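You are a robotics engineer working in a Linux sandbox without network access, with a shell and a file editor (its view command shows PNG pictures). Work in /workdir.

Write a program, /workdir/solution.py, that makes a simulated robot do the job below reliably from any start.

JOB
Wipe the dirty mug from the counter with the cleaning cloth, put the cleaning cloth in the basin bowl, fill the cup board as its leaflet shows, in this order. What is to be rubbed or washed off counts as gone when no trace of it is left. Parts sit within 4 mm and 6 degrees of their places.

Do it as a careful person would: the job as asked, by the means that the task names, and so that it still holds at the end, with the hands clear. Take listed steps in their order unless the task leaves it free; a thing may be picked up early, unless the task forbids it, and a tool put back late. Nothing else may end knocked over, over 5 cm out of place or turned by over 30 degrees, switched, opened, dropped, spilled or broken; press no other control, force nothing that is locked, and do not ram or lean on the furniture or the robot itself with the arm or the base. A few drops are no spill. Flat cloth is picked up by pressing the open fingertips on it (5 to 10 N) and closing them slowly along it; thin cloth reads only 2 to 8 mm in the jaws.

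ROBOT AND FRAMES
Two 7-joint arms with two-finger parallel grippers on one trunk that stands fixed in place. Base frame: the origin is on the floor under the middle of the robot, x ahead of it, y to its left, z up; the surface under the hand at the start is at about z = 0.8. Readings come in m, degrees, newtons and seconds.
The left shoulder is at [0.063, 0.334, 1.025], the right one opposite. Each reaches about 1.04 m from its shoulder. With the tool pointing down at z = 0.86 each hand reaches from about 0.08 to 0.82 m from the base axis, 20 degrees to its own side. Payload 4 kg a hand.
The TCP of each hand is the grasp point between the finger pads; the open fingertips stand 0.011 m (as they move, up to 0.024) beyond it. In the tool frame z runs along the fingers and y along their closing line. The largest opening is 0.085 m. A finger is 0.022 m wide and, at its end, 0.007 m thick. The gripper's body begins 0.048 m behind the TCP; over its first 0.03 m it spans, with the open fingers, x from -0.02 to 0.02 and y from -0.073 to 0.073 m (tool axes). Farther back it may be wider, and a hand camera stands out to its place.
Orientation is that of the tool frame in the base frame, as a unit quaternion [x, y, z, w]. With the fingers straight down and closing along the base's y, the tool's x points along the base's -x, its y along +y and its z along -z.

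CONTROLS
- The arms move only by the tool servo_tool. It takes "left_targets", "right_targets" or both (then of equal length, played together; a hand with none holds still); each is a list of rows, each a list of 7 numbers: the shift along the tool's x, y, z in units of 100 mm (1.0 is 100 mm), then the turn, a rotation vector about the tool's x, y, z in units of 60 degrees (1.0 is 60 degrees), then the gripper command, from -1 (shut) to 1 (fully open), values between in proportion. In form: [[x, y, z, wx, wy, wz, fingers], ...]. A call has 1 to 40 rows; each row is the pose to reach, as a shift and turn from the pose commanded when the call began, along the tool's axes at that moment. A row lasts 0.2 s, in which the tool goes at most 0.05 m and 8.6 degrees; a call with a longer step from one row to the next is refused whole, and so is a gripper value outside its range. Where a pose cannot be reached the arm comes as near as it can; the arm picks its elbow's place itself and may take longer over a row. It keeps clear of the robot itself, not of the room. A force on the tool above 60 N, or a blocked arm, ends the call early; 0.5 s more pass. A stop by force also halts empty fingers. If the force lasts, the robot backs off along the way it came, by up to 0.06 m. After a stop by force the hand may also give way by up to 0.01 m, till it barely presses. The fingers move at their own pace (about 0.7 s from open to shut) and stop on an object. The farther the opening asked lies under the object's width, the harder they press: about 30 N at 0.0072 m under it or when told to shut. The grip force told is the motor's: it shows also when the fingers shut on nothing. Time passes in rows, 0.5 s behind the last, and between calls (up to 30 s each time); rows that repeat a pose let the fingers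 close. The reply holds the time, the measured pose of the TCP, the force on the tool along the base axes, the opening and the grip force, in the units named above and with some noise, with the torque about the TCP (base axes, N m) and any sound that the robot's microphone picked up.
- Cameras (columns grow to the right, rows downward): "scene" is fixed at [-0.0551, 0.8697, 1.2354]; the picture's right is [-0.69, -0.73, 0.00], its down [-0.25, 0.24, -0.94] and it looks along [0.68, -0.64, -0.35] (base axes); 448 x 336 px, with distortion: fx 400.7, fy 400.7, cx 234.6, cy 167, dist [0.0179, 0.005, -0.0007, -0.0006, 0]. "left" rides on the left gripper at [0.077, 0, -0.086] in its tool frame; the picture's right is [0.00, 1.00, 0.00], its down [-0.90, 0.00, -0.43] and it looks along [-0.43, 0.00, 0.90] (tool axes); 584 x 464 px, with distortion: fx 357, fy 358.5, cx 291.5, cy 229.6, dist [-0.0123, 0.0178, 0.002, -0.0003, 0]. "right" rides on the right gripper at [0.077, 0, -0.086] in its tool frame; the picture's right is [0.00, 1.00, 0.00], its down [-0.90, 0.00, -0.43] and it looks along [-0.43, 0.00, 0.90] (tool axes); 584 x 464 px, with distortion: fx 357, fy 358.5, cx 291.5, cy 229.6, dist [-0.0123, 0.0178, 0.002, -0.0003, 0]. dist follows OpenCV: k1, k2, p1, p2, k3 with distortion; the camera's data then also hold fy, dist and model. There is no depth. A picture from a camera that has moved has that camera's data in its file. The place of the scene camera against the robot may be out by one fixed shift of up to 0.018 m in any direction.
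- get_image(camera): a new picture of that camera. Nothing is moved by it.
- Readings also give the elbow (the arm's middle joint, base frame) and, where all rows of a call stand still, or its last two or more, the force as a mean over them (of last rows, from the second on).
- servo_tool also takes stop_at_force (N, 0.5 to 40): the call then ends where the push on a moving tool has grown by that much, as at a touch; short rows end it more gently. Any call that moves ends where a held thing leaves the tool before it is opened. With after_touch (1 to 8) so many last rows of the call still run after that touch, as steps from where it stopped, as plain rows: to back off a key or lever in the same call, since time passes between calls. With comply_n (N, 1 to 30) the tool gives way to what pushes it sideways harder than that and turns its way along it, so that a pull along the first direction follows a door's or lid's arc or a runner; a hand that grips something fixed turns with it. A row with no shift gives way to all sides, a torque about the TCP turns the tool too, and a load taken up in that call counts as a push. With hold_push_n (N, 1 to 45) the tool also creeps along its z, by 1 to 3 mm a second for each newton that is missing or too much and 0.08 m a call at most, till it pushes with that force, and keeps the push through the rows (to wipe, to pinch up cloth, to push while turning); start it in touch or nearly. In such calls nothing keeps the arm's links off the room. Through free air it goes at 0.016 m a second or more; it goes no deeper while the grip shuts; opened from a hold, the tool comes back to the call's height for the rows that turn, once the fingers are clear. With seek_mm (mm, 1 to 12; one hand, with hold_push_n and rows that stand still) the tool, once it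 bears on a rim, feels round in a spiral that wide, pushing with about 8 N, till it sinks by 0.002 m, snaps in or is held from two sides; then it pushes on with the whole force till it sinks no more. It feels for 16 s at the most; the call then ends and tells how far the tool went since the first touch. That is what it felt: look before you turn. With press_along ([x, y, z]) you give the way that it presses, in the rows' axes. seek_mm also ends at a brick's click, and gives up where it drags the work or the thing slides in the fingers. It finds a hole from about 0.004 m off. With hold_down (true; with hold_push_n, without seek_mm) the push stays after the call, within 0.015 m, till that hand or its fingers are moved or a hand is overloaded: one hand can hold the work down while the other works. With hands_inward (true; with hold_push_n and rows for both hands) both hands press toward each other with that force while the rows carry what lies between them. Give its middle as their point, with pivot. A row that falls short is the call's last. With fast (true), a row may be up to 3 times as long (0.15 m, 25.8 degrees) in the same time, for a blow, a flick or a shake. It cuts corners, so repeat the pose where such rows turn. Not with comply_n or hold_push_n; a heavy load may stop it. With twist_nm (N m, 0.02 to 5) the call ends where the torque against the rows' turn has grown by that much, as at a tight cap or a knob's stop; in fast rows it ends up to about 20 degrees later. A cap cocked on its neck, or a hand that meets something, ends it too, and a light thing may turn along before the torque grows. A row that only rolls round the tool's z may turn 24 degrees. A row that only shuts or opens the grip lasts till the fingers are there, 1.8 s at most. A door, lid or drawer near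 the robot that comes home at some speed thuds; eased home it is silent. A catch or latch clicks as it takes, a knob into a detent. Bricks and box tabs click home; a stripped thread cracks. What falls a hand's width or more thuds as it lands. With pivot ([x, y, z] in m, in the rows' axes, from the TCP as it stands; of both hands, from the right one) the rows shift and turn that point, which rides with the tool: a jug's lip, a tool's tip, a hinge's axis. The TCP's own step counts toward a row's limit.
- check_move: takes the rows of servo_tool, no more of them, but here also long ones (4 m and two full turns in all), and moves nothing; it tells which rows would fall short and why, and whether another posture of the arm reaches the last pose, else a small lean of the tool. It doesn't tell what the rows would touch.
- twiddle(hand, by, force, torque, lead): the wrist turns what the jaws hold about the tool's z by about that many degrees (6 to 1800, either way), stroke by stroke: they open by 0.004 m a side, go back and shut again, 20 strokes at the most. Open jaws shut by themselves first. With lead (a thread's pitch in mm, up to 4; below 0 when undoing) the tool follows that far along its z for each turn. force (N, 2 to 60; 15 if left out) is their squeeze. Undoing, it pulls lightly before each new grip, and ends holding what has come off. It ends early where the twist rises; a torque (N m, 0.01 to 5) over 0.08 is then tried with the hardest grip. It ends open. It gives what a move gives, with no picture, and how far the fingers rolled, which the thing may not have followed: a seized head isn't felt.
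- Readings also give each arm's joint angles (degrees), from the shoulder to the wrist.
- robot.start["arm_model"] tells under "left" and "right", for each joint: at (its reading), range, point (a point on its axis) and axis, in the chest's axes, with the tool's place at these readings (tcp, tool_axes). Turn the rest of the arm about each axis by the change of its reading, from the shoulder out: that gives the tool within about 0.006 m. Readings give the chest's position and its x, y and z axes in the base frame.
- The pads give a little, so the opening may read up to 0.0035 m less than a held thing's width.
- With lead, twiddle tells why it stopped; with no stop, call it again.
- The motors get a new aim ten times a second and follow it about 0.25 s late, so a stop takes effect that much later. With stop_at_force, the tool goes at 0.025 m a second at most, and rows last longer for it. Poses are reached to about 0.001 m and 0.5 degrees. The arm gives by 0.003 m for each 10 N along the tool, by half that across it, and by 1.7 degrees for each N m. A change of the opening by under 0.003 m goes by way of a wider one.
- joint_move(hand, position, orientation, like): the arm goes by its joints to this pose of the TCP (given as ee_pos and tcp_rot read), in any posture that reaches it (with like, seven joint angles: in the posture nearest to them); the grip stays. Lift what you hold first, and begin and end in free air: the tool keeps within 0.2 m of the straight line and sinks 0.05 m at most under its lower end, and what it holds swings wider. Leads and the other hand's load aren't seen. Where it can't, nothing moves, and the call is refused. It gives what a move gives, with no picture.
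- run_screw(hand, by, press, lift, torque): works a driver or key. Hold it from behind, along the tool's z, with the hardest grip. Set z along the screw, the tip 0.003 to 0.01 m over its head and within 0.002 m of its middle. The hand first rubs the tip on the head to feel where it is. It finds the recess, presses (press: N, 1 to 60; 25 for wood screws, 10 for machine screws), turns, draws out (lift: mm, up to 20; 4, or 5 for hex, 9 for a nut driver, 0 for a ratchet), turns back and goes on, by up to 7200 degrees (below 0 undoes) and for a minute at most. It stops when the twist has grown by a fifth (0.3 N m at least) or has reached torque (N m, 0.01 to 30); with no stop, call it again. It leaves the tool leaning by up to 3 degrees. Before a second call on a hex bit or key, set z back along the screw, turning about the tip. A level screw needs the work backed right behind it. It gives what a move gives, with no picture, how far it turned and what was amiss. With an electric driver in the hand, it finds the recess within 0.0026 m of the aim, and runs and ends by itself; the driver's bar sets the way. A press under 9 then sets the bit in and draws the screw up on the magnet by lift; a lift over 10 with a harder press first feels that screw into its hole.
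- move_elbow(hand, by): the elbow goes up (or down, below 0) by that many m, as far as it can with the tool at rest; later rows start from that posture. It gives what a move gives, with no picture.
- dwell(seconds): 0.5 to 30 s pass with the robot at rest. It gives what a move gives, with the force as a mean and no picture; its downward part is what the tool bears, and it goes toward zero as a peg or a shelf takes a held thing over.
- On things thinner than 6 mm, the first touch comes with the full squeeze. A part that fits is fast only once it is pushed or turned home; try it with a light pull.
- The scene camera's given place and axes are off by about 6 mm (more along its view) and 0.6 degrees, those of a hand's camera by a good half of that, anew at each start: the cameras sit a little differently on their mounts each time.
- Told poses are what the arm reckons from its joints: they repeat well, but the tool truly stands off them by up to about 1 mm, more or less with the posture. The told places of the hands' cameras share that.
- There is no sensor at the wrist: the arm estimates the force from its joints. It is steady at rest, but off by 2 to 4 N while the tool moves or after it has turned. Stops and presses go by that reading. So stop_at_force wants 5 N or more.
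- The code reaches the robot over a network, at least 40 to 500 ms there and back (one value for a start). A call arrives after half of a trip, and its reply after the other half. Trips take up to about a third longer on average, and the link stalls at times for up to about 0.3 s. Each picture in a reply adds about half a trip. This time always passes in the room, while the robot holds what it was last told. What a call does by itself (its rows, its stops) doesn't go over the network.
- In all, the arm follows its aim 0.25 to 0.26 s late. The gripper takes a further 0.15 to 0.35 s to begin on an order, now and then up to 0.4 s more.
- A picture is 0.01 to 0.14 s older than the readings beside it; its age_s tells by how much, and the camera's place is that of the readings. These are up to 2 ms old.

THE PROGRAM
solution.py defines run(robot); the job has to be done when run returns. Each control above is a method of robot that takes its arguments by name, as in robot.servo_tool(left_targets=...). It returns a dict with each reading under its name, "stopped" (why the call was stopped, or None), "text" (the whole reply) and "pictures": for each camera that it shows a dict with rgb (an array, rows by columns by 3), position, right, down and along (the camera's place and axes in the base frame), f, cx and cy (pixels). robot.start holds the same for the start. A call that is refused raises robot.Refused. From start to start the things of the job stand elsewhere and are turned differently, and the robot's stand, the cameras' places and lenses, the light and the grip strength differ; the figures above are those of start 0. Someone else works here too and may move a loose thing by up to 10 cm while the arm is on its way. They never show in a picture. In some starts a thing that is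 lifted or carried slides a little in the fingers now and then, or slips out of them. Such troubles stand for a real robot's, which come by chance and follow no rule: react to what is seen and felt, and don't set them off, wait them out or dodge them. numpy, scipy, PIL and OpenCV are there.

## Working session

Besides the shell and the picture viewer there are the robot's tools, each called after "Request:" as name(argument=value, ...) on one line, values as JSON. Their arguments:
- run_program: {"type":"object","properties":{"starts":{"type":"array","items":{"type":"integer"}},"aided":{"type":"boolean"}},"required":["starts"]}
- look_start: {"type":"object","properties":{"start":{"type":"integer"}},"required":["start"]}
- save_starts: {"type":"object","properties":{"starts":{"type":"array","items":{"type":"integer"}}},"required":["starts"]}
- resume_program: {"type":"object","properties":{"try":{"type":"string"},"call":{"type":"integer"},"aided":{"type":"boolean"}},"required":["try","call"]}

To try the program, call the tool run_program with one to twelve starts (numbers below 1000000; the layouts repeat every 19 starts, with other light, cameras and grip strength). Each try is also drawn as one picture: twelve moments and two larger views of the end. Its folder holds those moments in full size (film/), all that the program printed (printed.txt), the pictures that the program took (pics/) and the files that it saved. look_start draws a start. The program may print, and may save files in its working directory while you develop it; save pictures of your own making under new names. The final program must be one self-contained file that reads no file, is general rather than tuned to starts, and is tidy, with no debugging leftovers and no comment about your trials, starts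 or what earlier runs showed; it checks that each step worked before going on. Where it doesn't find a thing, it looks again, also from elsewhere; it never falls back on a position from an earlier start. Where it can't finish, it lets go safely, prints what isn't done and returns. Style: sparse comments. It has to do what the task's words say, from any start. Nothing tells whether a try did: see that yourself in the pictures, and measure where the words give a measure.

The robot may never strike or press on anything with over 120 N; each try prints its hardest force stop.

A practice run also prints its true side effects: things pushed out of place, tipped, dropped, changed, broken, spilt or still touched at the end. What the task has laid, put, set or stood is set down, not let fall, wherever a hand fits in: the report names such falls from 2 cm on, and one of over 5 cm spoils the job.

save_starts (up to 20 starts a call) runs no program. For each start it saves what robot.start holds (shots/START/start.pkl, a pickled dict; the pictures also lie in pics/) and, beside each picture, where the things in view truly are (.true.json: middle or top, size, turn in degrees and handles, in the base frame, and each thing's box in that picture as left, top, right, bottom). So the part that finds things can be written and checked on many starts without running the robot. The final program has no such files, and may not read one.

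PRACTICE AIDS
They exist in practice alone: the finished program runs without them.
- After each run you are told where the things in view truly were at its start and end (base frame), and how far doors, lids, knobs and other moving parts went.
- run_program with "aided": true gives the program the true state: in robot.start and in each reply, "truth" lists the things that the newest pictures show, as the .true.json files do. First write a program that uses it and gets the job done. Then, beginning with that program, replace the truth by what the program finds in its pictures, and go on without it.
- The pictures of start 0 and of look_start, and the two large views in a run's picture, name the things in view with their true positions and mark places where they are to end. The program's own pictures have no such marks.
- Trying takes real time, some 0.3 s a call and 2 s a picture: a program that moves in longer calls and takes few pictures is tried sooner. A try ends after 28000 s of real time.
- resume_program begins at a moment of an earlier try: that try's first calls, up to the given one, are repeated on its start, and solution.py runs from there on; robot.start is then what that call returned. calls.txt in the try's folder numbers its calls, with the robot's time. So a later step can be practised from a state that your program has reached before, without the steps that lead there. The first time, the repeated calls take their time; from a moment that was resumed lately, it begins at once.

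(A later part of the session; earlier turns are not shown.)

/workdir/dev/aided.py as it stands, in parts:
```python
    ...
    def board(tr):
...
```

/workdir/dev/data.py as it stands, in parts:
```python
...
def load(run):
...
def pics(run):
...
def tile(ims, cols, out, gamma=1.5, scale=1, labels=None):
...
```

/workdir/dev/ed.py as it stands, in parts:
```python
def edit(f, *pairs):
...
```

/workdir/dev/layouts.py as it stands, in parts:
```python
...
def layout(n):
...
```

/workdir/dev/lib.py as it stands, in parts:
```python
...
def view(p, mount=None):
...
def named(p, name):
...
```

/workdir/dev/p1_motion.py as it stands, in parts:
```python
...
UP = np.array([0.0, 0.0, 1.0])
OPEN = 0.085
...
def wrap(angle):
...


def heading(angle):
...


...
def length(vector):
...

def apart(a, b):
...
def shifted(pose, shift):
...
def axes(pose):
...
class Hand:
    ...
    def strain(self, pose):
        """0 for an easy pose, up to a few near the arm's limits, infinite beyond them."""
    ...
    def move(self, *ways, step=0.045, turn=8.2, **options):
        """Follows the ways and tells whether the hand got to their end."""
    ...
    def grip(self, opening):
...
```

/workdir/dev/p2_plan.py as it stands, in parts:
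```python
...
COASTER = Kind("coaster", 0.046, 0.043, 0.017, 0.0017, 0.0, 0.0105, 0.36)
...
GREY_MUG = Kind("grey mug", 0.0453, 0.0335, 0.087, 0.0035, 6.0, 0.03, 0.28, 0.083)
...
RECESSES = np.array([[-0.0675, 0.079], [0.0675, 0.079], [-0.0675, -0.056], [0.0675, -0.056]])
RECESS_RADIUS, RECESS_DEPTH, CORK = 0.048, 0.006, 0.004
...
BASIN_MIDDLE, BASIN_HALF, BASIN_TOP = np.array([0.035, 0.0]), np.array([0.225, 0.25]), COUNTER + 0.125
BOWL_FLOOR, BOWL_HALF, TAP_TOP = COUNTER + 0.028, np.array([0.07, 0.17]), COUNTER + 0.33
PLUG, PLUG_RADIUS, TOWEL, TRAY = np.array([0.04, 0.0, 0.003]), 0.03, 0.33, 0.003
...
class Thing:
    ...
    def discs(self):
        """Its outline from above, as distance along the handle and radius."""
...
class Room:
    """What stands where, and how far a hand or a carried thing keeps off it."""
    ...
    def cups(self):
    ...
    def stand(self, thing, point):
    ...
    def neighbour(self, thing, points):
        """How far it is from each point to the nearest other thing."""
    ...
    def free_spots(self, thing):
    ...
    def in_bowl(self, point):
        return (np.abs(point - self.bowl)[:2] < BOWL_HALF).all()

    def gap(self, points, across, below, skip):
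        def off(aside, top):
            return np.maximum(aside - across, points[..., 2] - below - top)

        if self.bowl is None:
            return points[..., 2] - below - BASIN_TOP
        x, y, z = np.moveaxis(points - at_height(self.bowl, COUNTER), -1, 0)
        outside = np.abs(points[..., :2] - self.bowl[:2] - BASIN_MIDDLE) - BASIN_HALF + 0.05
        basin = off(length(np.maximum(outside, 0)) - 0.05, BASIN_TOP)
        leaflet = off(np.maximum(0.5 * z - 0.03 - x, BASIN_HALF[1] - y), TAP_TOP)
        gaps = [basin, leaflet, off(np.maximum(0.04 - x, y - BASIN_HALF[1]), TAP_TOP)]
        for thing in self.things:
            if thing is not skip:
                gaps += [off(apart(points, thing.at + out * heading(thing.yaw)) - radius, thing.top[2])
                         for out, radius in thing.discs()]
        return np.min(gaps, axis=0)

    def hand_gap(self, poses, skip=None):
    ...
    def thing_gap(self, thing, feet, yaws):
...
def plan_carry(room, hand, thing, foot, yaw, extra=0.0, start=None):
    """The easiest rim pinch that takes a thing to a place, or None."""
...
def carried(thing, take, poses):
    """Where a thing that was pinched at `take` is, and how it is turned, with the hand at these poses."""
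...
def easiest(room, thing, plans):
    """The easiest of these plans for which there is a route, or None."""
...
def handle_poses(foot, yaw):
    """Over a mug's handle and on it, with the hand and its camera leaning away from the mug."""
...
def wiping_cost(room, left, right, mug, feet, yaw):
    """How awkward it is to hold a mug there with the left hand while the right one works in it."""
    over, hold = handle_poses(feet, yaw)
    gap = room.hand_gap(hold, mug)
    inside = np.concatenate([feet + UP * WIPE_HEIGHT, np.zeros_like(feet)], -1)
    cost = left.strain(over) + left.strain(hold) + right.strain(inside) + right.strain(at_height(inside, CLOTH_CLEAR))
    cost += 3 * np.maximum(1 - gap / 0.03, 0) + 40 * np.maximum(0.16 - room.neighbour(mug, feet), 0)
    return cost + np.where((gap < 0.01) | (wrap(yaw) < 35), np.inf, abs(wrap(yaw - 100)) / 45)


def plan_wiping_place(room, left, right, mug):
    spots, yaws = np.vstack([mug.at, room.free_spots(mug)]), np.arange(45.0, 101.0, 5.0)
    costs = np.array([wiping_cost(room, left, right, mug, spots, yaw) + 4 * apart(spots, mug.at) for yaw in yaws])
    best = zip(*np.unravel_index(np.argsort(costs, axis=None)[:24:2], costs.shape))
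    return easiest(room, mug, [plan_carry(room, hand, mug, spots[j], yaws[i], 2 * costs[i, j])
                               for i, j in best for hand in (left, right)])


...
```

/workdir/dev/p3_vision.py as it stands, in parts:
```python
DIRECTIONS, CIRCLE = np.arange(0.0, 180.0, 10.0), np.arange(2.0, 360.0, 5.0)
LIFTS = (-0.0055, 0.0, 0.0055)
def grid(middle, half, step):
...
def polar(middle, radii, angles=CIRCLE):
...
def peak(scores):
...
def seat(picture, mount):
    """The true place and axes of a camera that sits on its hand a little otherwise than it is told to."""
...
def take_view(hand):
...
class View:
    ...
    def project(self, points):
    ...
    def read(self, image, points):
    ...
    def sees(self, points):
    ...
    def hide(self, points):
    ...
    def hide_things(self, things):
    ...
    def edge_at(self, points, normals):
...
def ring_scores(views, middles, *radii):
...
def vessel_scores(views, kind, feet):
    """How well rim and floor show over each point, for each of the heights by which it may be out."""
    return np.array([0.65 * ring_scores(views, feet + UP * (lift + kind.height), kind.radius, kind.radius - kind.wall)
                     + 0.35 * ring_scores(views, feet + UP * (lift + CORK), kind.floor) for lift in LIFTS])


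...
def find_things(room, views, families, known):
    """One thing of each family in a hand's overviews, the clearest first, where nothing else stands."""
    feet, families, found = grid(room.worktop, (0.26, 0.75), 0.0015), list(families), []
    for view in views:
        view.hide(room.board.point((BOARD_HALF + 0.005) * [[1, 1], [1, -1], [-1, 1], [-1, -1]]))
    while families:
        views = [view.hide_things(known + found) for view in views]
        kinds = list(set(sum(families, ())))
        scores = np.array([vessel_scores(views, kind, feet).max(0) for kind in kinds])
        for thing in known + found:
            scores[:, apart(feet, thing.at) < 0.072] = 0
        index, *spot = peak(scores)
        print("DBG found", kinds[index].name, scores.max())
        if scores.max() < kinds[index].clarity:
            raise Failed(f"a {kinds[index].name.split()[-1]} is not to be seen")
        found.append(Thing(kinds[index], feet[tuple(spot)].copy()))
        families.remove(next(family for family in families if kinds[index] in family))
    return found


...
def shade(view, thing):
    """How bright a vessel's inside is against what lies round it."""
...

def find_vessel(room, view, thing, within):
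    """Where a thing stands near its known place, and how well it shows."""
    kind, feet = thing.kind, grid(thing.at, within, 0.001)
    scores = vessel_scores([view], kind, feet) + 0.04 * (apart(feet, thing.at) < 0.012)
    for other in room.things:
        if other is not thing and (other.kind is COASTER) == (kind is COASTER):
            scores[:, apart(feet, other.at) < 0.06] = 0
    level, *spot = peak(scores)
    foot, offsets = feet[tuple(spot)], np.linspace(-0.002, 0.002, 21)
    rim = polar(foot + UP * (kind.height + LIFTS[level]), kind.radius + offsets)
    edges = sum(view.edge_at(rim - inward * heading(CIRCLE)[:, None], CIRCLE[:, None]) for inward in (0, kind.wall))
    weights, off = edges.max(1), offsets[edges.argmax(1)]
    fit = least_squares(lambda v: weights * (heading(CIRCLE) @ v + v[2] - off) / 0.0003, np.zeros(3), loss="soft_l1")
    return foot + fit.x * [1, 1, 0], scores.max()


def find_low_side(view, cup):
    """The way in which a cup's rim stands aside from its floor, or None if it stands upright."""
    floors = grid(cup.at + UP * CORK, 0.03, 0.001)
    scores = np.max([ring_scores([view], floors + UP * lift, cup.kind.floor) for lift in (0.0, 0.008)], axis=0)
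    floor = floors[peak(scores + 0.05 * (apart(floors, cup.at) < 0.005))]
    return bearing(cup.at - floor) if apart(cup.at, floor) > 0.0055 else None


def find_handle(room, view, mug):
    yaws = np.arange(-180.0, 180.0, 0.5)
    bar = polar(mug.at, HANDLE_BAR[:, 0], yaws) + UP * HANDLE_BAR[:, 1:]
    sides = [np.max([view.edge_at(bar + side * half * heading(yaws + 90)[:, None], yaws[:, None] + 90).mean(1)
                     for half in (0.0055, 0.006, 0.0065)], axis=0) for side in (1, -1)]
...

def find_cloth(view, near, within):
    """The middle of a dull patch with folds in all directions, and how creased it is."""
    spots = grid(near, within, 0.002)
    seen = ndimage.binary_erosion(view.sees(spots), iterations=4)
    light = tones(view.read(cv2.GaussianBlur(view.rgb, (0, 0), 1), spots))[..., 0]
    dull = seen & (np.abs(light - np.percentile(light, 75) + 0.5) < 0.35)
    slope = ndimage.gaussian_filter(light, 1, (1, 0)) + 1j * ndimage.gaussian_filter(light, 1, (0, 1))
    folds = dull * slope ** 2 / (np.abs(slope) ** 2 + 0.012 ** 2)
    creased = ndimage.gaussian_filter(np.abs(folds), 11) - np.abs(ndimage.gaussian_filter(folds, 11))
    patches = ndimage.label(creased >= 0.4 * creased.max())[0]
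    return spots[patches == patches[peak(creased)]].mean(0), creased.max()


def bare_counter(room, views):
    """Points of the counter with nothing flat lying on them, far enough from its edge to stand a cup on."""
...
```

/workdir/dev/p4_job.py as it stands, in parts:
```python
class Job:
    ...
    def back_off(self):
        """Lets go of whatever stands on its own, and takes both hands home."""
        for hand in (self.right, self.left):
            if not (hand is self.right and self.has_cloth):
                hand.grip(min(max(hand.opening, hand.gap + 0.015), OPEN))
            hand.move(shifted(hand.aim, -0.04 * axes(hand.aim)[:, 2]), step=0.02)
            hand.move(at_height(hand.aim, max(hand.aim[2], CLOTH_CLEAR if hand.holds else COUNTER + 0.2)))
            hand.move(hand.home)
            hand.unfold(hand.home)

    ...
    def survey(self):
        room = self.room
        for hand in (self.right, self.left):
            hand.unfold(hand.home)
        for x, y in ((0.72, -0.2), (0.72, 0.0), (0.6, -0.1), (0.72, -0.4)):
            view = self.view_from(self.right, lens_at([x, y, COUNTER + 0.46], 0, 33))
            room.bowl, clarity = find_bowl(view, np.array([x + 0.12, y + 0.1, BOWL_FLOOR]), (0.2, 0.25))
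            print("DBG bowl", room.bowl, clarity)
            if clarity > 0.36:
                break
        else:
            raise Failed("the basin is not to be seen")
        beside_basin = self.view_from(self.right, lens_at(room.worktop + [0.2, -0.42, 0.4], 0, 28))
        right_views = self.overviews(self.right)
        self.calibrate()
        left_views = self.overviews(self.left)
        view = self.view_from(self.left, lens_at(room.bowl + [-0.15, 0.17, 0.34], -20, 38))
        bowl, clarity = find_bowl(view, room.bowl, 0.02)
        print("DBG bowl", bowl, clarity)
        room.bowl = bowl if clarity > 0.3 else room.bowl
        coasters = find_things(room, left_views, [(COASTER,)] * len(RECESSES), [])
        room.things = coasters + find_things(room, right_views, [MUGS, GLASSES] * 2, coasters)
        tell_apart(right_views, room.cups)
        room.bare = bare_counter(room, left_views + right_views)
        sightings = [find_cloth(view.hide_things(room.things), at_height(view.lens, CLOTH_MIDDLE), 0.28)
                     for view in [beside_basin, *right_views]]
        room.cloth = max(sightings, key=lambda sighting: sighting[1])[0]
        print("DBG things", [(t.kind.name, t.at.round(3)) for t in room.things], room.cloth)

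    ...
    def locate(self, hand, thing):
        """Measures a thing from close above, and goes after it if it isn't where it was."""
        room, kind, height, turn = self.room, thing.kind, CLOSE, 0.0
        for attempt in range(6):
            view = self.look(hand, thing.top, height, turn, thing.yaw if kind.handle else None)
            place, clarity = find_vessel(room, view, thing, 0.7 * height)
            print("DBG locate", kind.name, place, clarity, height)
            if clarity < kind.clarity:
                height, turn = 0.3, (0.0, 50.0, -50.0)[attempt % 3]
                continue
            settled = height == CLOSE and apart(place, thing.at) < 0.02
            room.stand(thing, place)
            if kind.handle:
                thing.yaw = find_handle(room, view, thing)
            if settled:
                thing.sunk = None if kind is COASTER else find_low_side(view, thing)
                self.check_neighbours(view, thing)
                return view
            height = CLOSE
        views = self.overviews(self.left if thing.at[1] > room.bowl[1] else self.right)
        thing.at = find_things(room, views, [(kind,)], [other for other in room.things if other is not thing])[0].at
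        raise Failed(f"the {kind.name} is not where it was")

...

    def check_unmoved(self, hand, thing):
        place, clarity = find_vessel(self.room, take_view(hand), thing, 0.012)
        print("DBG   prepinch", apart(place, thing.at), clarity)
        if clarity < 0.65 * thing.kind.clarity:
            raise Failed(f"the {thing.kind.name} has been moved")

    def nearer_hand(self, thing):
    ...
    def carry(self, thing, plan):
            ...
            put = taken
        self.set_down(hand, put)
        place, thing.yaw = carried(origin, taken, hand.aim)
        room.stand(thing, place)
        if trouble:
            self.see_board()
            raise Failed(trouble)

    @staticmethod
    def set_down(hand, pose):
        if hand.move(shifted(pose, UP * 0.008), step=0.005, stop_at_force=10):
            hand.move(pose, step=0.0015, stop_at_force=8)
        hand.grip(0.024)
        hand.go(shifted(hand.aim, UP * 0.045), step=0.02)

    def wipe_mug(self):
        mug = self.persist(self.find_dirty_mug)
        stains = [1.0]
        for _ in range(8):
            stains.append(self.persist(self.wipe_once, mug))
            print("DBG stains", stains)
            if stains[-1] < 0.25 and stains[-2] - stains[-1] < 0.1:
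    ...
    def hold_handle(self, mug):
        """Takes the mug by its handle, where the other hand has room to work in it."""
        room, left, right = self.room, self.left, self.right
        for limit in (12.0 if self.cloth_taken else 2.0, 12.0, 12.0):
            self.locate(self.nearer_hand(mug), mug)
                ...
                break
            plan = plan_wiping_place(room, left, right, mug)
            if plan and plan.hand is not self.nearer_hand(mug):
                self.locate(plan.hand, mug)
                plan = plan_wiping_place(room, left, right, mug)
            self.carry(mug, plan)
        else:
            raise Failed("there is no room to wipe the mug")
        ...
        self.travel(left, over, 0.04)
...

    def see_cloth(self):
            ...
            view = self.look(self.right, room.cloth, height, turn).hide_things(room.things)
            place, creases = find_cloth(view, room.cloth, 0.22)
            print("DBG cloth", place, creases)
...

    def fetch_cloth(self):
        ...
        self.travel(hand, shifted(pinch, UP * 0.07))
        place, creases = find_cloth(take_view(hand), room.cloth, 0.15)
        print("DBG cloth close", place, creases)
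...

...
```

```bash
cd /workdir; cat dev/ed.py; cat > /tmp/ed1.py <<'E'
exec(open('/workdir/dev/ed.py').read())
edit(2,
('''        return (np.abs(point - self.bowl)[:2] < BOWL_HALF).all()
''','''        return (np.abs(point - self.bowl)[..., :2] < BOWL_HALF).all(-1)

    def off_basin(self, points):
        outside = np.abs(points[..., :2] - self.bowl[:2] - BASIN_MIDDLE) - BASIN_HALF + 0.05
        return length(np.maximum(outside, 0)) - 0.05
'''),
('''        outside = np.abs(points[..., :2] - self.bowl[:2] - BASIN_MIDDLE) - BASIN_HALF + 0.05
        basin = off(length(np.maximum(outside, 0)) - 0.05, BASIN_TOP)
''','''        basin = off(self.off_basin(points), BASIN_TOP)
'''),
('''np.where((gap < 0.01) | (wrap(yaw) < 35)''','''np.where((gap < 0.003) | (wrap(yaw) < 35)'''),
('''    spots, yaws = np.vstack([mug.at, room.free_spots(mug)]), np.arange(45.0, 101.0, 5.0)
    costs = np.array([wiping_cost(room, left, right, mug, spots, yaw) + 4 * apart(spots, mug.at) for yaw in yaws])
    best = zip(*np.unravel_index(np.argsort(costs, axis=None)[:24:2], costs.shape))
    return easiest(room, mug, [plan_carry(room, hand, mug, spots[j], yaws[i], 2 * costs[i, j])
                               for i, j in best for hand in (left, right)])
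''','''    """A carry to a place that will do even if the mug comes to stand a little otherwise."""
    spots, yaws = np.vstack([mug.at, room.free_spots(mug)]), np.arange(45.0, 101.0, 5.0)
    errors = [(0.006 * heading(angle), turn) for angle in (0.0, 90.0, 180.0, 270.0) for turn in (-4, 4)]
    costs = np.max([[wiping_cost(room, left, right, mug, spots + shift, yaw + turn) for yaw in yaws]
                    for shift, turn in errors], axis=0) + 4 * apart(spots, mug.at)
    best = zip(*np.unravel_index(np.argsort(costs, axis=None)[:24:2], costs.shape))
    return easiest(room, mug, [plan_carry(room, hand, mug, spots[j], yaws[i], 2 * costs[i, j])
                               for i, j in best for hand in (left, right) if not hand.holds])
'''))
edit(3,
('''def find_vessel(room, view, thing, within):
    """Where a thing stands near its known place, and how well it shows."""
    kind, feet = thing.kind, grid(thing.at, within, 0.001)
    scores = vessel_scores([view], kind, feet) + 0.04 * (apart(feet, thing.at) < 0.012)
    for other in room.things:
        if other is not thing and (other.kind is COASTER) == (kind is COASTER):
            scores[:, apart(feet, other.at) < 0.06] = 0
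    level, *spot = peak(scores)
    foot, offsets = feet[tuple(spot)], np.linspace(-0.002, 0.002, 21)
    rim = polar(foot + UP * (kind.height + LIFTS[level]), kind.radius + offsets)
    edges = sum(view.edge_at(rim - inward * heading(CIRCLE)[:, None], CIRCLE[:, None]) for inward in (0, kind.wall))
    weights, off = edges.max(1), offsets[edges.argmax(1)]
    fit = least_squares(lambda v: weights * (heading(CIRCLE) @ v + v[2] - off) / 0.0003, np.zeros(3), loss="soft_l1")
    return foot + fit.x * [1, 1, 0], scores.max()
''','''def find_vessel(room, view, thing, within):
    """Where a thing stands near its known place, and how well it shows."""
    kind, feet = thing.kind, grid(thing.at, within, 0.001)
    scores = vessel_scores([view], kind, feet) + 0.04 * (apart(feet, thing.at) < 0.012)
    for other in room.things:
        if other is not thing and (other.kind is COASTER) == (kind is COASTER):
            scores[apart(feet, other.at) < 0.06] = 0
    for recess in empty_recesses(view, room.board) if kind is COASTER else []:
        scores[apart(feet, recess) < 0.015] = 0
    return feet[peak(scores)].copy(), scores.max()


def empty_recesses(view, board):
    """A recess is as wide as a coaster, but lighter than its cork."""
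    seats = [board.seat(COASTER, index) for index in range(len(RECESSES))]
    return [point for point in seats if shade(view, Thing(COASTER, point)) > 0.78]


def centre_vessel(view, thing):
    kind, feet = thing.kind, grid(thing.at, 0.004, 0.00025)

    def ring(height, least, most):
        return np.max([view.edge_at(feet[..., None, :] + UP * height + radius * heading(CIRCLE), CIRCLE).mean(-1)
                       for radius in np.arange(least, most, 0.0005)], axis=0)

    rim = ring(kind.height, kind.radius - kind.wall, kind.radius + 0.0012)
    return feet[peak(ring(CORK, kind.floor - 0.001, kind.floor + 0.0022) + rim / 2)].copy()
'''),
('''    """How well rim and floor show over each point, for each of the heights by which it may be out."""
    return np.array([0.65 * ring_scores(views, feet + UP * (lift + kind.height), kind.radius, kind.radius - kind.wall)
                     + 0.35 * ring_scores(views, feet + UP * (lift + CORK), kind.floor) for lift in LIFTS])
''','''    """How well rim and floor show over each point, at the best of the heights by which it may be out."""
    return np.max([0.65 * ring_scores(views, feet + UP * (lift + kind.height), kind.radius, kind.radius - kind.wall)
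                   + 0.35 * ring_scores(views, feet + UP * (lift + CORK), kind.floor) for lift in LIFTS], axis=0)
'''),
('''vessel_scores(views, kind, feet).max(0) for''','''vessel_scores(views, kind, feet) for'''),
('''def find_cloth(view, near, within):''','''def find_cloth(room, view, near, within):'''),
('''    seen = ndimage.binary_erosion(view.sees(spots), iterations=4)
    light =''','''    seen = ndimage.binary_erosion(view.sees(spots), iterations=4) & (room.in_bowl(spots) | (room.off_basin(spots) > 0))
    light ='''))
edit(4,
('''            if not (hand is self.right and self.has_cloth):
                hand.grip(min(max(hand.opening, hand.gap + 0.015), OPEN))
            hand.move(shifted(hand.aim, -0.04 * axes(hand.aim)[:, 2]), step=0.02)
''','''            back = shifted(hand.aim, -0.04 * axes(hand.aim)[:, 2])
            if not (hand is self.right and self.has_cloth and hand.move(back, step=0.005, stop_at_force=20)):
                hand.grip(min(max(hand.opening, hand.gap + 0.015), OPEN))
                hand.move(back, step=0.02)
'''),
('find_cloth(view.hide_things','find_cloth(room, view.hide_things'),
('find_cloth(view, room.cloth','find_cloth(room, view, room.cloth'),
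('find_cloth(take_view','find_cloth(room, take_view'),
('''            room.stand(thing, place)
            if kind.handle:
''','''            room.stand(thing, place)
            thing.at = centre_vessel(view, thing)
            if kind.handle:
'''),
('''            print("DBG locate", kind.name, place, clarity, height)
            if clarity < kind.clarity:
''','''            if clarity < kind.clarity:
                print("DBG locate", kind.name, place, clarity, height)
'''),
('''            if settled:
''','''            print("DBG locate", kind.name, thing.at, clarity, height, thing.yaw, kind is COASTER and shade(view, thing))
            if settled:
'''),
('''    def check_unmoved(self, hand, thing):
        place, clarity = find_vessel(self.room, take_view(hand), thing, 0.012)
        print("DBG   prepinch", apart(place, thing.at), clarity)
        if clarity < 0.65 * thing.kind.clarity:
''','''    @staticmethod
    def check_unmoved(hand, thing):
        clarity = vessel_scores([take_view(hand)], thing.kind, grid(thing.at, 0.01, 0.001)).max()
        print("DBG   prepinch", clarity)
        if clarity < 0.65 * thing.kind.clarity - 0.04:
'''),
('''        for limit in (12.0 if self.cloth_taken else 2.0, 12.0, 12.0):''','''        for limit in (12.0 if self.cloth_taken else 1.5, 12.0, 12.0):'''),
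('''            plan = plan_wiping_place(room, left, right, mug)
            if plan and plan.hand is not self.nearer_hand(mug):
                self.locate(plan.hand, mug)
                plan = plan_wiping_place(room, left, right, mug)
            self.carry(mug, plan)
''','''            self.carry(mug, plan_wiping_place(room, left, right, mug))
'''))
E
python3 /tmp/ed1.py
cat > /tmp/a.py <<'E'
exec(open('/workdir/dev/lib.py').read())
for p in pickle.load(open('/tmp/stow.pkl','rb')):
    room=Room(); room.bowl=np.array(named(p,'basin bowl')['top']); c=np.array(named(p,'cleaning cloth')['centre']); v=view(p)
    near=room.bowl+[-.01,-.085,.015]
    a,s=find_cloth(room,v,near,.22)
    v.hide(polar(c,[.11])); b,s2=find_cloth(room,v,near,.22)
    print(p['run'],(a-c).round(3),round(float(s),2),room.in_bowl(a),'| without',(b-room.bowl).round(2),round(float(s2),2))
E
python3 /tmp/a.py
```

```text
def edit(f, *pairs):
    f='/workdir/dev/'+{1:'p1_motion',2:'p2_plan',3:'p3_vision',4:'p4_job'}.get(f,f)+'.py'; s=open(f).read()
    for a,b in pairs:
        assert s.count(a)==1,(s.count(a),a)
        s=s.replace(a,b)
    open(f,'w').write(s)
012_start0 [ 0.002  0.019 -0.003] 0.44 True | without [0.05 0.02 0.02] 0.06
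012_start11 [-0.002  0.009 -0.003] 0.52 True | without [ 0.06 -0.28  0.02] 0.03
012_start14 [ 0.005  0.019 -0.006] 0.53 True | without [ 0.03 -0.28  0.01] 0.05
012_start5 [ 0.013  0.001 -0.005] 0.35 True | without [ 0.02 -0.28  0.01] 0.03
012_start9 [ 0.001  0.008 -0.004] 0.53 True | without [ 0.09 -0.28  0.01] 0.02
013_start0 [ 0.011  0.011 -0.004] 0.38 True | without [ 0.05 -0.27  0.02] 0.04
013_start1 [-0.003  0.009 -0.005] 0.54 True | without [ 0.13 -0.27  0.01] 0.06
013_start13 [-0.011  0.019 -0.003] 0.52 True | without [0.04 0.02 0.01] 0.07
013_start14 [ 0.009  0.027 -0.003] 0.43 True | without [ 0.02 -0.28  0.01] 0.05
013_start16 [ 0.015  0.    -0.005] 0.44 True | without [ 0.03 -0.27  0.01] 0.04
013_start21 [ 0.002  0.019 -0.002] 0.42 True | without [ 0.09 -0.28  0.01] 0.06
013_start3 [ 0.006  0.016 -0.006] 0.55 True | without [ 0.06 -0.27  0.02] 0.06
013_start37 [ 0.035  0.031 -0.004] 0.37 True | without [ 0.03 -0.28  0.02] 0.07
013_start4 [-0.017  0.005 -0.005] 0.51 True | without [ 0.09 -0.27  0.01] 0.07
013_start6 [ 0.003  0.021 -0.007] 0.45 True | without [ 0.09 -0.28  0.01] 0.05
013_start7 [ 0.002  0.008 -0.006] 0.46 True | without [-0.2  -0.05  0.01] 0.07
013_start9 [-0.     0.02  -0.004] 0.5 True | without [0.05 0.02 0.01] 0.04
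```

```bash
cd /workdir; cat > /tmp/ed1.py <<'E'
exec(open('/workdir/dev/ed.py').read())
edit(3,
(''' & (room.in_bowl(spots) | (room.off_basin(spots) > 0))
''','''
'''),
('''    patches = ndimage''','''    creased *= room.in_bowl(spots) | (room.off_basin(spots) > 0.02)
    patches = ndimage'''),
('''"""The middle of a dull patch with folds in all directions, and how creased it is."""''','''"""The middle of a dull patch with folds in all directions, in the bowl or on the counter, and how creased it is."""'''))
E
python3 /tmp/ed1.py; python3 /tmp/a.py; cat > /tmp/b.py <<'E'
exec(open('/workdir/dev/lib.py').read())
for run in ['013_start%d'%s for s in (0,3,6,7,9,13)]:
  for p in pics(run):
    if p['tag'].startswith('survey') and named(p,'basin bowl') or p['i'] in (102,114) and run[-1]=='7':
        room=Room(); room.bowl=np.array(named(p,'basin bowl')['top']); v=view(p)
        if apart(v.lens,room.bowl)>.3: continue
        a,s=find_cloth(room,v,room.bowl+[-.01,-.085,.015],.22); print(run,p['i'],(a-room.bowl).round(2),round(float(s),2))
E
python3 /tmp/b.py
```

```text
012_start0 [ 0.002  0.021 -0.003] 0.48 True | without [0.05 0.02 0.02] 0.07
012_start11 [-0.004  0.008 -0.003] 0.52 True | without [ 0.06 -0.29  0.01] 0.03
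012_start14 [ 0.002  0.02  -0.006] 0.53 True | without [ 0.03 -0.29  0.01] 0.05
012_start5 [ 0.007  0.002 -0.005] 0.44 True | without [ 0.02 -0.29  0.01] 0.03
012_start9 [ 0.     0.006 -0.004] 0.53 True | without [ 0.09 -0.29  0.01] 0.02
013_start0 [ 0.009  0.012 -0.004] 0.51 True | without [0.05 0.02 0.02] 0.05
013_start1 [-0.005  0.005 -0.005] 0.54 True | without [-0.07 -0.16  0.02] 0.15
013_start13 [-0.012  0.009 -0.003] 0.65 True | without [0.04 0.02 0.01] 0.07
013_start14 [ 0.002  0.021 -0.003] 0.44 True | without [ 0.02 -0.29  0.01] 0.06
013_start16 [ 0.009  0.002 -0.005] 0.47 True | without [ 0.03 -0.29  0.02] 0.04
013_start21 [ 0.001  0.018 -0.002] 0.52 True | without [ 0.09 -0.29  0.01] 0.06
013_start3 [ 0.004  0.014 -0.006] 0.56 True | without [ 0.06 -0.28  0.01] 0.07
013_start37 [ 0.014  0.012 -0.004] 0.42 True | without [ 0.03 -0.29  0.02] 0.08
013_start4 [-0.019  0.003 -0.005] 0.55 True | without [ 0.09 -0.28  0.02] 0.07
013_start6 [ 0.004  0.022 -0.007] 0.52 True | without [0.05 0.02 0.02] 0.06
013_start7 [ 0.001  0.008 -0.006] 0.49 True | without [-0.06 -0.16  0.02] 0.11
013_start9 [-0.     0.019 -0.004] 0.51 True | without [0.05 0.01 0.02] 0.05
013_start0 4 [ 0.17 -0.29  0.01] 0.31
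013_start0 31 [0.03 0.01 0.01] 0.28
013_start3 4 [-0.22 -0.2   0.01] 0.27
013_start3 31 [0.03 0.01 0.01] 0.25
013_start6 4 [ 0.04 -0.    0.01] 0.31
013_start6 31 [0.03 0.01 0.01] 0.27
013_start7 31 [0.03 0.01 0.01] 0.27
013_start7 102 [-0.03 -0.06  0.01] 0.29
013_start7 114 [-0.06 -0.05  0.02] 0.26
013_start9 4 [ 0.03 -0.    0.01] 0.31
013_start9 31 [0.03 0.01 0.01] 0.27
013_start13 31 [0.03 0.01 0.01] 0.27
```

```bash
cd /workdir; cat > /tmp/a.py <<'E'
exec(open('/workdir/dev/layouts.py').read())
out={}
for run in [r.split('/')[-1] for r in sorted(glob.glob('/workdir/runs/013_*'))]+['012_start11','012_start5']+R10:
    n=int(run.split('start')[1])%19
    if n in out: continue
    room,l,r=layout(n)
    P=[p for p in pics(run) if p['tag'] in ('survey/overviews',) or run<'013' and p['tag']=='survey']
    views=[view(p).hide_things(room.things) for p in P]
    out[n]=bare_counter(room,views); print(run,n,len(P),len(out[n]),len(room.bare))
pickle.dump(out,open('/workdir/dev/bare.pkl','wb'))
import matplotlib; matplotlib.use('Agg')
E
python3 /tmp/a.py 2>&1 | tail -22; cat > /tmp/b.py <<'E'
exec(open('/workdir/dev/layouts.py').read())
import time
BARE=pickle.load(open('/workdir/dev/bare.pkl','rb')); ims=[]
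for n in range(19):
    room,l,r=layout(n); room.bare=BARE[n]
    mug=[t for t in room.things if t.kind is GREY_MUG][0]; t0=time.time()
    plan=plan_wiping_place(room,l,r,mug)
    im=np.zeros((200,400,3),'uint8'); px=lambda p:(int(150-p[1]*400),int(280-p[0]*400))
    for b in room.bare: cv2.circle(im,px(b),1,(90,90,90),-1)
    for b in room.free_spots(mug): cv2.circle(im,px(b),1,(90,255,90),-1)
    for t in room.things:
        for o,rr in t.discs(): cv2.circle(im,px(t.at+o*heading(t.yaw)),int(rr*400),(255,255,0) if t is mug else (255,255,255),1)
    ims.append(im)
    if not plan: print(n,'NONE'); continue
    at,yaw=carried(mug,plan.take,plan.put)
    for o,rr in mug.discs(): cv2.circle(im,px(at+o*heading(yaw)),int(rr*400),(255,50,50),1)
    over,hold=handle_poses(at,yaw)
    print(n,plan.hand.name,mug.at[:2],round(mug.yaw),'->',at[:2],round(float(yaw)),'cost %.1f plan %.1f'%(wiping_cost(room,l,r,mug,at,yaw),plan.cost),'gap %.3f nb %.3f'%(room.hand_gap(hold,mug),room.neighbour(mug,at)), 'strain',l.strain(over).round(2),l.strain(hold).round(2),round(time.time()-t0,1))
tile(ims,4,'/tmp/t.png',labels=list(range(19)))
E
python3 /tmp/b.py
```

```text
013_start13 13 7 434 412
013_start14 14 7 398 450
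013_start16 16 7 392 395
013_start21 2 7 416 390
013_start3 3 7 441 435
013_start37 18 7 387 363
013_start4 4 7 433 420
013_start6 6 7 420 390
013_start7 7 7 426 366
013_start9 9 7 425 404
012_start11 11 10 429 410
012_start5 5 10 430 400
010_start27 8 8 445 447
010_start29 10 8 428 401
010_start31 12 8 422 407
010_start34 15 8 432 420
010_start36 17 8 419 380
Traceback (most recent call last):
  File "/tmp/a.py", line 11, in <module>
    import matplotlib; matplotlib.use('Agg')
    ^^^^^^^^^^^^^^^^^
ModuleNotFoundError: No module named 'matplotlib'
0 right [ 0.4413 -0.16  ] -88 -> [ 0.315 -0.18 ] 85 cost 3.7 plan 9.8 gap 0.004 nb 0.161 strain 0.34 0.4 1.0
1 right [ 0.4584 -0.1755] -113 -> [ 0.43  -0.345] 70 cost 1.0 plan 4.2 gap 0.047 nb 0.166 strain 0.13 0.16 1.1
2 right [ 0.3373 -0.289 ] -88 -> [ 0.45 -0.22] 50 cost 2.5 plan 8.8 gap 0.034 nb 0.128 strain 0.08 0.01 1.0
3 right [ 0.3564 -0.213 ] 12 -> [ 0.385 -0.25 ] 55 cost 1.0 plan 2.7 gap 0.048 nb 0.171 strain 0.0 0.01 1.0
4 right [ 0.505  -0.2961] -96 -> [ 0.365 -0.37 ] 90 cost 1.7 plan 6.7 gap 0.041 nb 0.214 strain 0.74 0.78 1.0
5 right [ 0.3938 -0.2276] 17 -> [ 0.315 -0.08 ] 80 cost 1.3 plan 4.6 gap 0.034 nb 0.144 strain 0.08 0.12 0.9
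6 right [ 0.4204 -0.358 ] 12 -> [ 0.365 -0.295] 90 cost 4.0 plan 9.5 gap 0.005 nb 0.184 strain 0.61 0.66 1.0
7 right [ 0.444  -0.1697] -179 -> [ 0.5   -0.145] 50 cost 2.3 plan 8.0 gap 0.032 nb 0.135 strain 0.15 0.01 1.0
8 right [ 0.2973 -0.221 ] 88 -> [0.4  0.11] 90 cost 1.3 plan 5.8 gap 0.034 nb 0.140 strain 0.0 0.0 1.1
9 right [ 0.4057 -0.3229] 83 -> [ 0.365 -0.385] 90 cost 2.8 plan 7.6 gap 0.037 nb 0.134 strain 0.76 0.8 1.1
10 right [ 0.3545 -0.3075] 60 -> [ 0.345 -0.335] 55 cost 1.1 plan 2.7 gap 0.040 nb 0.165 strain 0.03 0.05 1.0
11 right [ 0.4133 -0.1555] -103 -> [ 0.435 -0.22 ] 55 cost 1.5 plan 4.9 gap 0.040 nb 0.147 strain 0.0 0.0 1.0
12 right [ 0.3796 -0.1891] -117 -> [ 0.315 -0.3  ] 45 cost 1.6 plan 5.7 gap 0.041 nb 0.158 strain 0.0 0.0 1.0
13 right [ 0.493  -0.1502] -99 -> [ 0.5   -0.175] 70 cost 0.7 plan 2.5 gap 0.038 nb 0.171 strain 0.01 0.02 1.0
14 right [ 0.3658 -0.2034] -172 -> [ 0.3658 -0.2034] 50 cost 1.1 plan 3.0 gap 0.040 nb 0.170 strain 0.0 0.0 1.0
15 right [ 0.3884 -0.2158] -40 -> [ 0.45 -0.24] 55 cost 1.7 plan 5.4 gap 0.037 nb 0.144 strain 0.01 0.0 1.0
16 right [ 0.3576 -0.3392] 107 -> [ 0.365 -0.345] 60 cost 1.0 plan 2.5 gap 0.035 nb 0.221 strain 0.06 0.09 1.1
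17 right [ 0.3327 -0.2391] -95 -> [ 0.435 -0.335] 65 cost 1.0 plan 4.6 gap 0.043 nb 0.171 strain 0.08 0.1 1.0
18 right [ 0.401  -0.2647] 142 -> [ 0.28 -0.09] 85 cost 1.8 plan 6.5 gap 0.034 nb 0.135 strain 0.21 0.29 1.0
```

View /tmp/t.png

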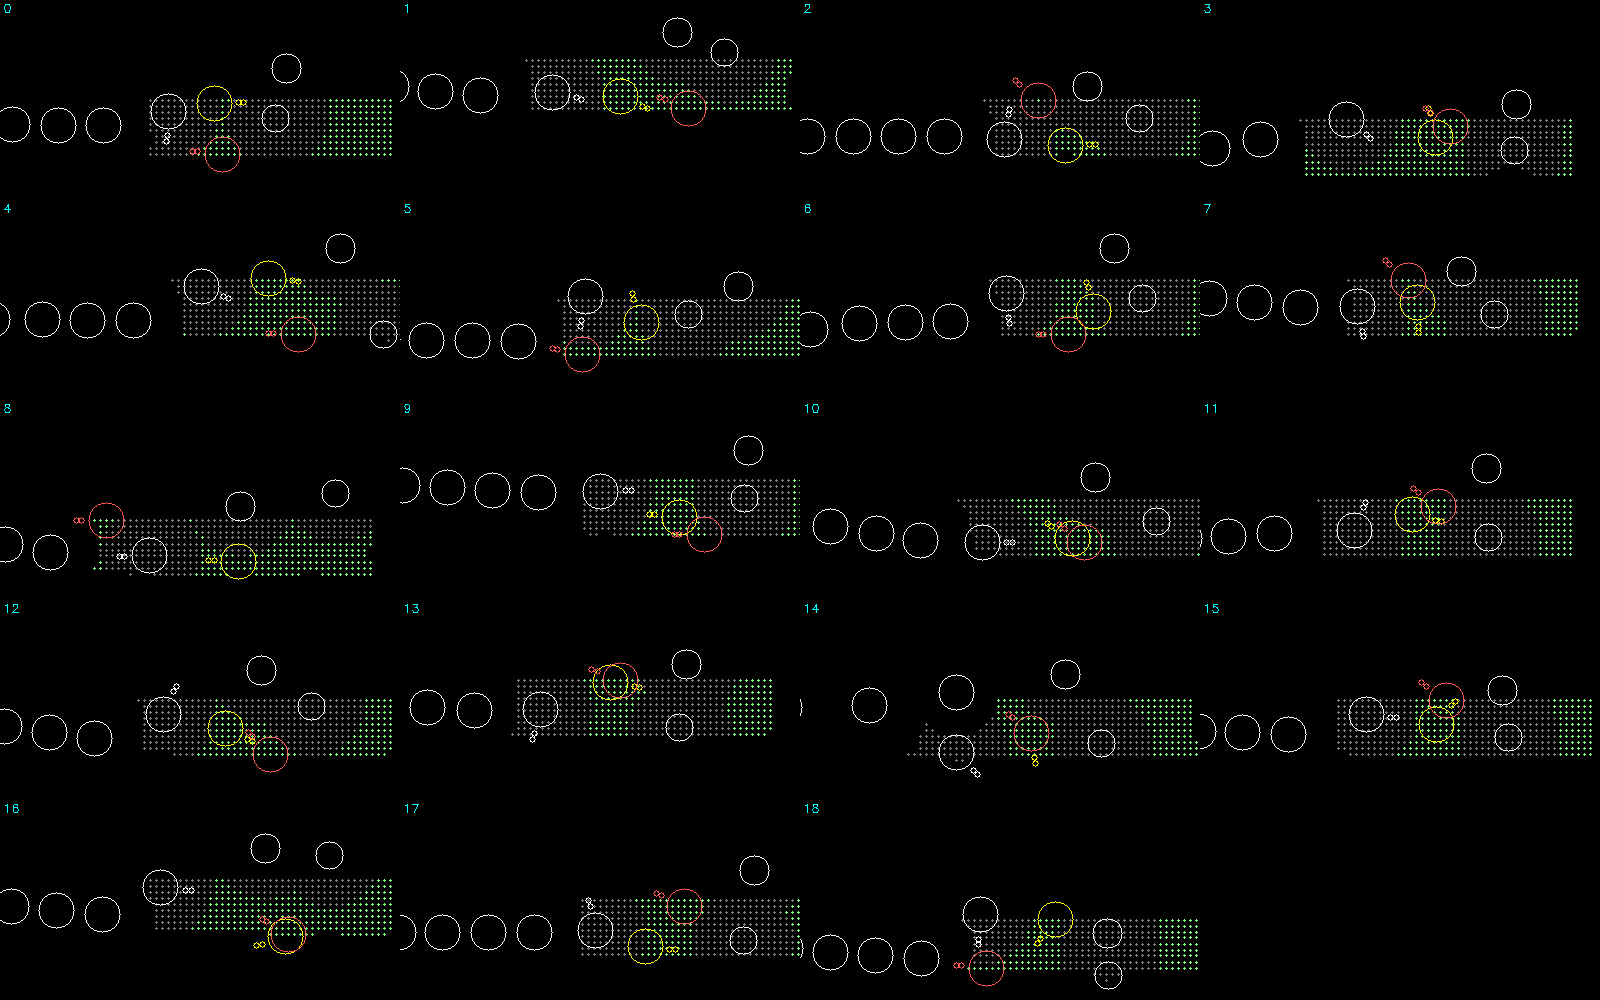

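```bash
cd /workdir; cat > /tmp/b.py <<'E'
exec(open('/workdir/dev/layouts.py').read())
BARE=pickle.load(open('/workdir/dev/bare.pkl','rb')); rng=np.random.default_rng(int(sys.argv[1]))
for n in range(19):
  o=[]
  for k in range(9):
    room,l,r=layout(n); room.bare=BARE[n]+[rng.uniform(-.007,.007),rng.uniform(-.007,.007),0]; room.bare=room.bare[room.bare[:,0]<room.bowl[0]-TOWEL-0.05]
    for t in room.things: t.at=t.at+rng.normal(size=3)*[.003,.003,0]
    mug=[t for t in room.things if t.kind is GREY_MUG][0]
    if k>2:
        c=room.cups[rng.integers(4)]
        for _ in range(100):
            p=c.at+heading(rng.uniform(0,360))*rng.uniform(.04,.1)
            if room.neighbour(c,p)>.11 and room.thing_gap(c,p,c.yaw)>.01 and p[0]>room.bowl[0]-.54: c.at=p; break
    plan=plan_wiping_place(room,l,r,mug)
    o.append('NONE' if not plan else '%.1f'%wiping_cost(room,l,r,mug,*carried(mug,plan.take,plan.put)))
  print(n,*o)
E
python3 /tmp/b.py 1 > /tmp/o1 & python3 /tmp/b.py 2 > /tmp/o2; wait; paste /tmp/o1 /tmp/o2
```

```text
0 3.7 3.6 3.8 1.6 1.6 3.7 1.0 2.2 3.7	0 3.7 3.7 3.7 2.0 1.8 3.6 1.3 2.3 3.5
1 0.9 0.9 1.0 1.5 0.9 1.0 0.6 2.0 1.0	1 0.9 0.9 1.0 0.9 0.9 0.9 1.0 1.0 0.9
2 2.1 2.6 2.3 NONE 5.0 2.2 5.6 3.7 2.0	2 2.2 4.7 2.3 4.6 2.6 2.1 1.2 2.2 3.7
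3 0.9 1.0 1.0 1.0 0.9 1.0 1.0 1.7 1.0	3 1.0 1.0 0.9 0.9 0.9 0.9 0.9 1.0 1.2
4 1.7 1.7 1.7 0.8 1.7 0.8 1.5 1.7 1.7	4 1.7 1.8 2.1 1.0 2.2 1.7 0.8 2.2 1.4
5 1.3 1.3 1.2 0.7 0.8 1.7 1.2 1.3 1.2	5 1.8 1.2 1.2 1.7 1.7 1.5 1.2 1.3 0.8
6 4.1 4.2 4.0 2.2 3.9 4.1 NONE 4.1 4.0	6 4.0 4.1 4.1 1.6 1.3 2.4 4.3 1.8 4.1
7 2.4 2.4 2.6 1.0 0.7 2.2 1.6 3.9 2.2	7 2.1 3.0 2.5 1.0 1.2 2.2 1.3 0.9 1.9
8 1.3 1.3 1.8 1.9 0.9 0.9 0.2 1.8 1.4	8 1.3 1.2 1.7 1.2 1.4 1.5 0.2 1.2 1.8
9 2.4 2.3 3.5 4.0 2.0 2.6 2.5 1.0 3.5	9 2.1 2.4 3.3 0.8 2.3 2.9 0.8 3.9 1.5
10 1.2 1.1 1.1 1.2 0.8 1.2 1.0 1.0 1.4	10 1.1 1.2 1.1 0.9 1.2 2.9 1.5 1.1 1.0
11 1.3 1.3 1.3 1.0 1.2 0.8 0.7 1.0 0.8	11 1.6 1.3 1.1 1.1 1.1 3.4 1.0 2.1 0.9
12 1.9 1.5 1.6 1.5 1.1 2.5 2.0 0.7 1.9	12 1.7 1.5 1.5 1.2 2.8 1.5 1.6 1.6 1.7
13 0.7 0.7 0.7 0.7 0.3 0.8 1.0 0.7 1.0	13 0.8 0.8 0.8 1.3 0.8 0.6 0.7 0.7 0.6
14 1.0 1.1 1.2 0.8 1.1 0.8 0.5 1.1 1.0	14 1.0 1.1 1.2 1.0 1.0 1.2 1.1 0.8 1.0
15 1.1 1.5 1.3 1.5 2.0 1.6 0.8 1.7 1.2	15 1.5 1.4 1.2 0.5 1.1 0.9 1.7 1.0 1.4
16 1.0 1.1 1.0 1.0 1.0 1.0 1.0 1.0 1.0	16 1.0 1.0 1.0 1.1 1.0 1.0 1.0 1.0 1.3
17 0.9 1.0 0.9 0.9 1.0 1.0 0.9 0.9 0.8	17 0.9 1.0 1.0 1.0 1.0 1.0 3.2 0.9 2.8
18 1.8 1.7 1.6 2.1 1.0 1.7 1.7 1.6 1.9	18 1.9 2.7 1.8 0.7 1.9 0.9 1.8 1.7 1.5
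```

```bash
cd /workdir; cat > /tmp/a.py <<'E'
exec(open('/workdir/dev/lib.py').read())
ims=[];L=[]
for s in sys.argv[1:]:
    P=[p for p in pickle.load(open(f'/tmp/loc_{s}.pkl','rb')) if p['kind']=='grey mug' and p['hand']=='left']
    Q=[P[0]]+[p for p in P if p['tag']=='wipe_once/locate']+[P[-1]]
    for p in Q[:4]:
        v=view(p,p['mount']); c=v.project(p['est']+UP*.087).astype(int); im=np.pad(p['pic']['rgb'],((120,120),(120,120),(0,0)))[c[1]+10:c[1]+230,c[0]+10:c[0]+230]
        ims.append(im.astype(float)*2); L.append(f"{s} {p['i']}")
tile(ims,4,'/tmp/t.png',labels=L,scale=1.8,gamma=1.8)
E
python3 /tmp/a.py 013_start7 013_start37 013_start6 013_start1
```

```text
(no output)
```

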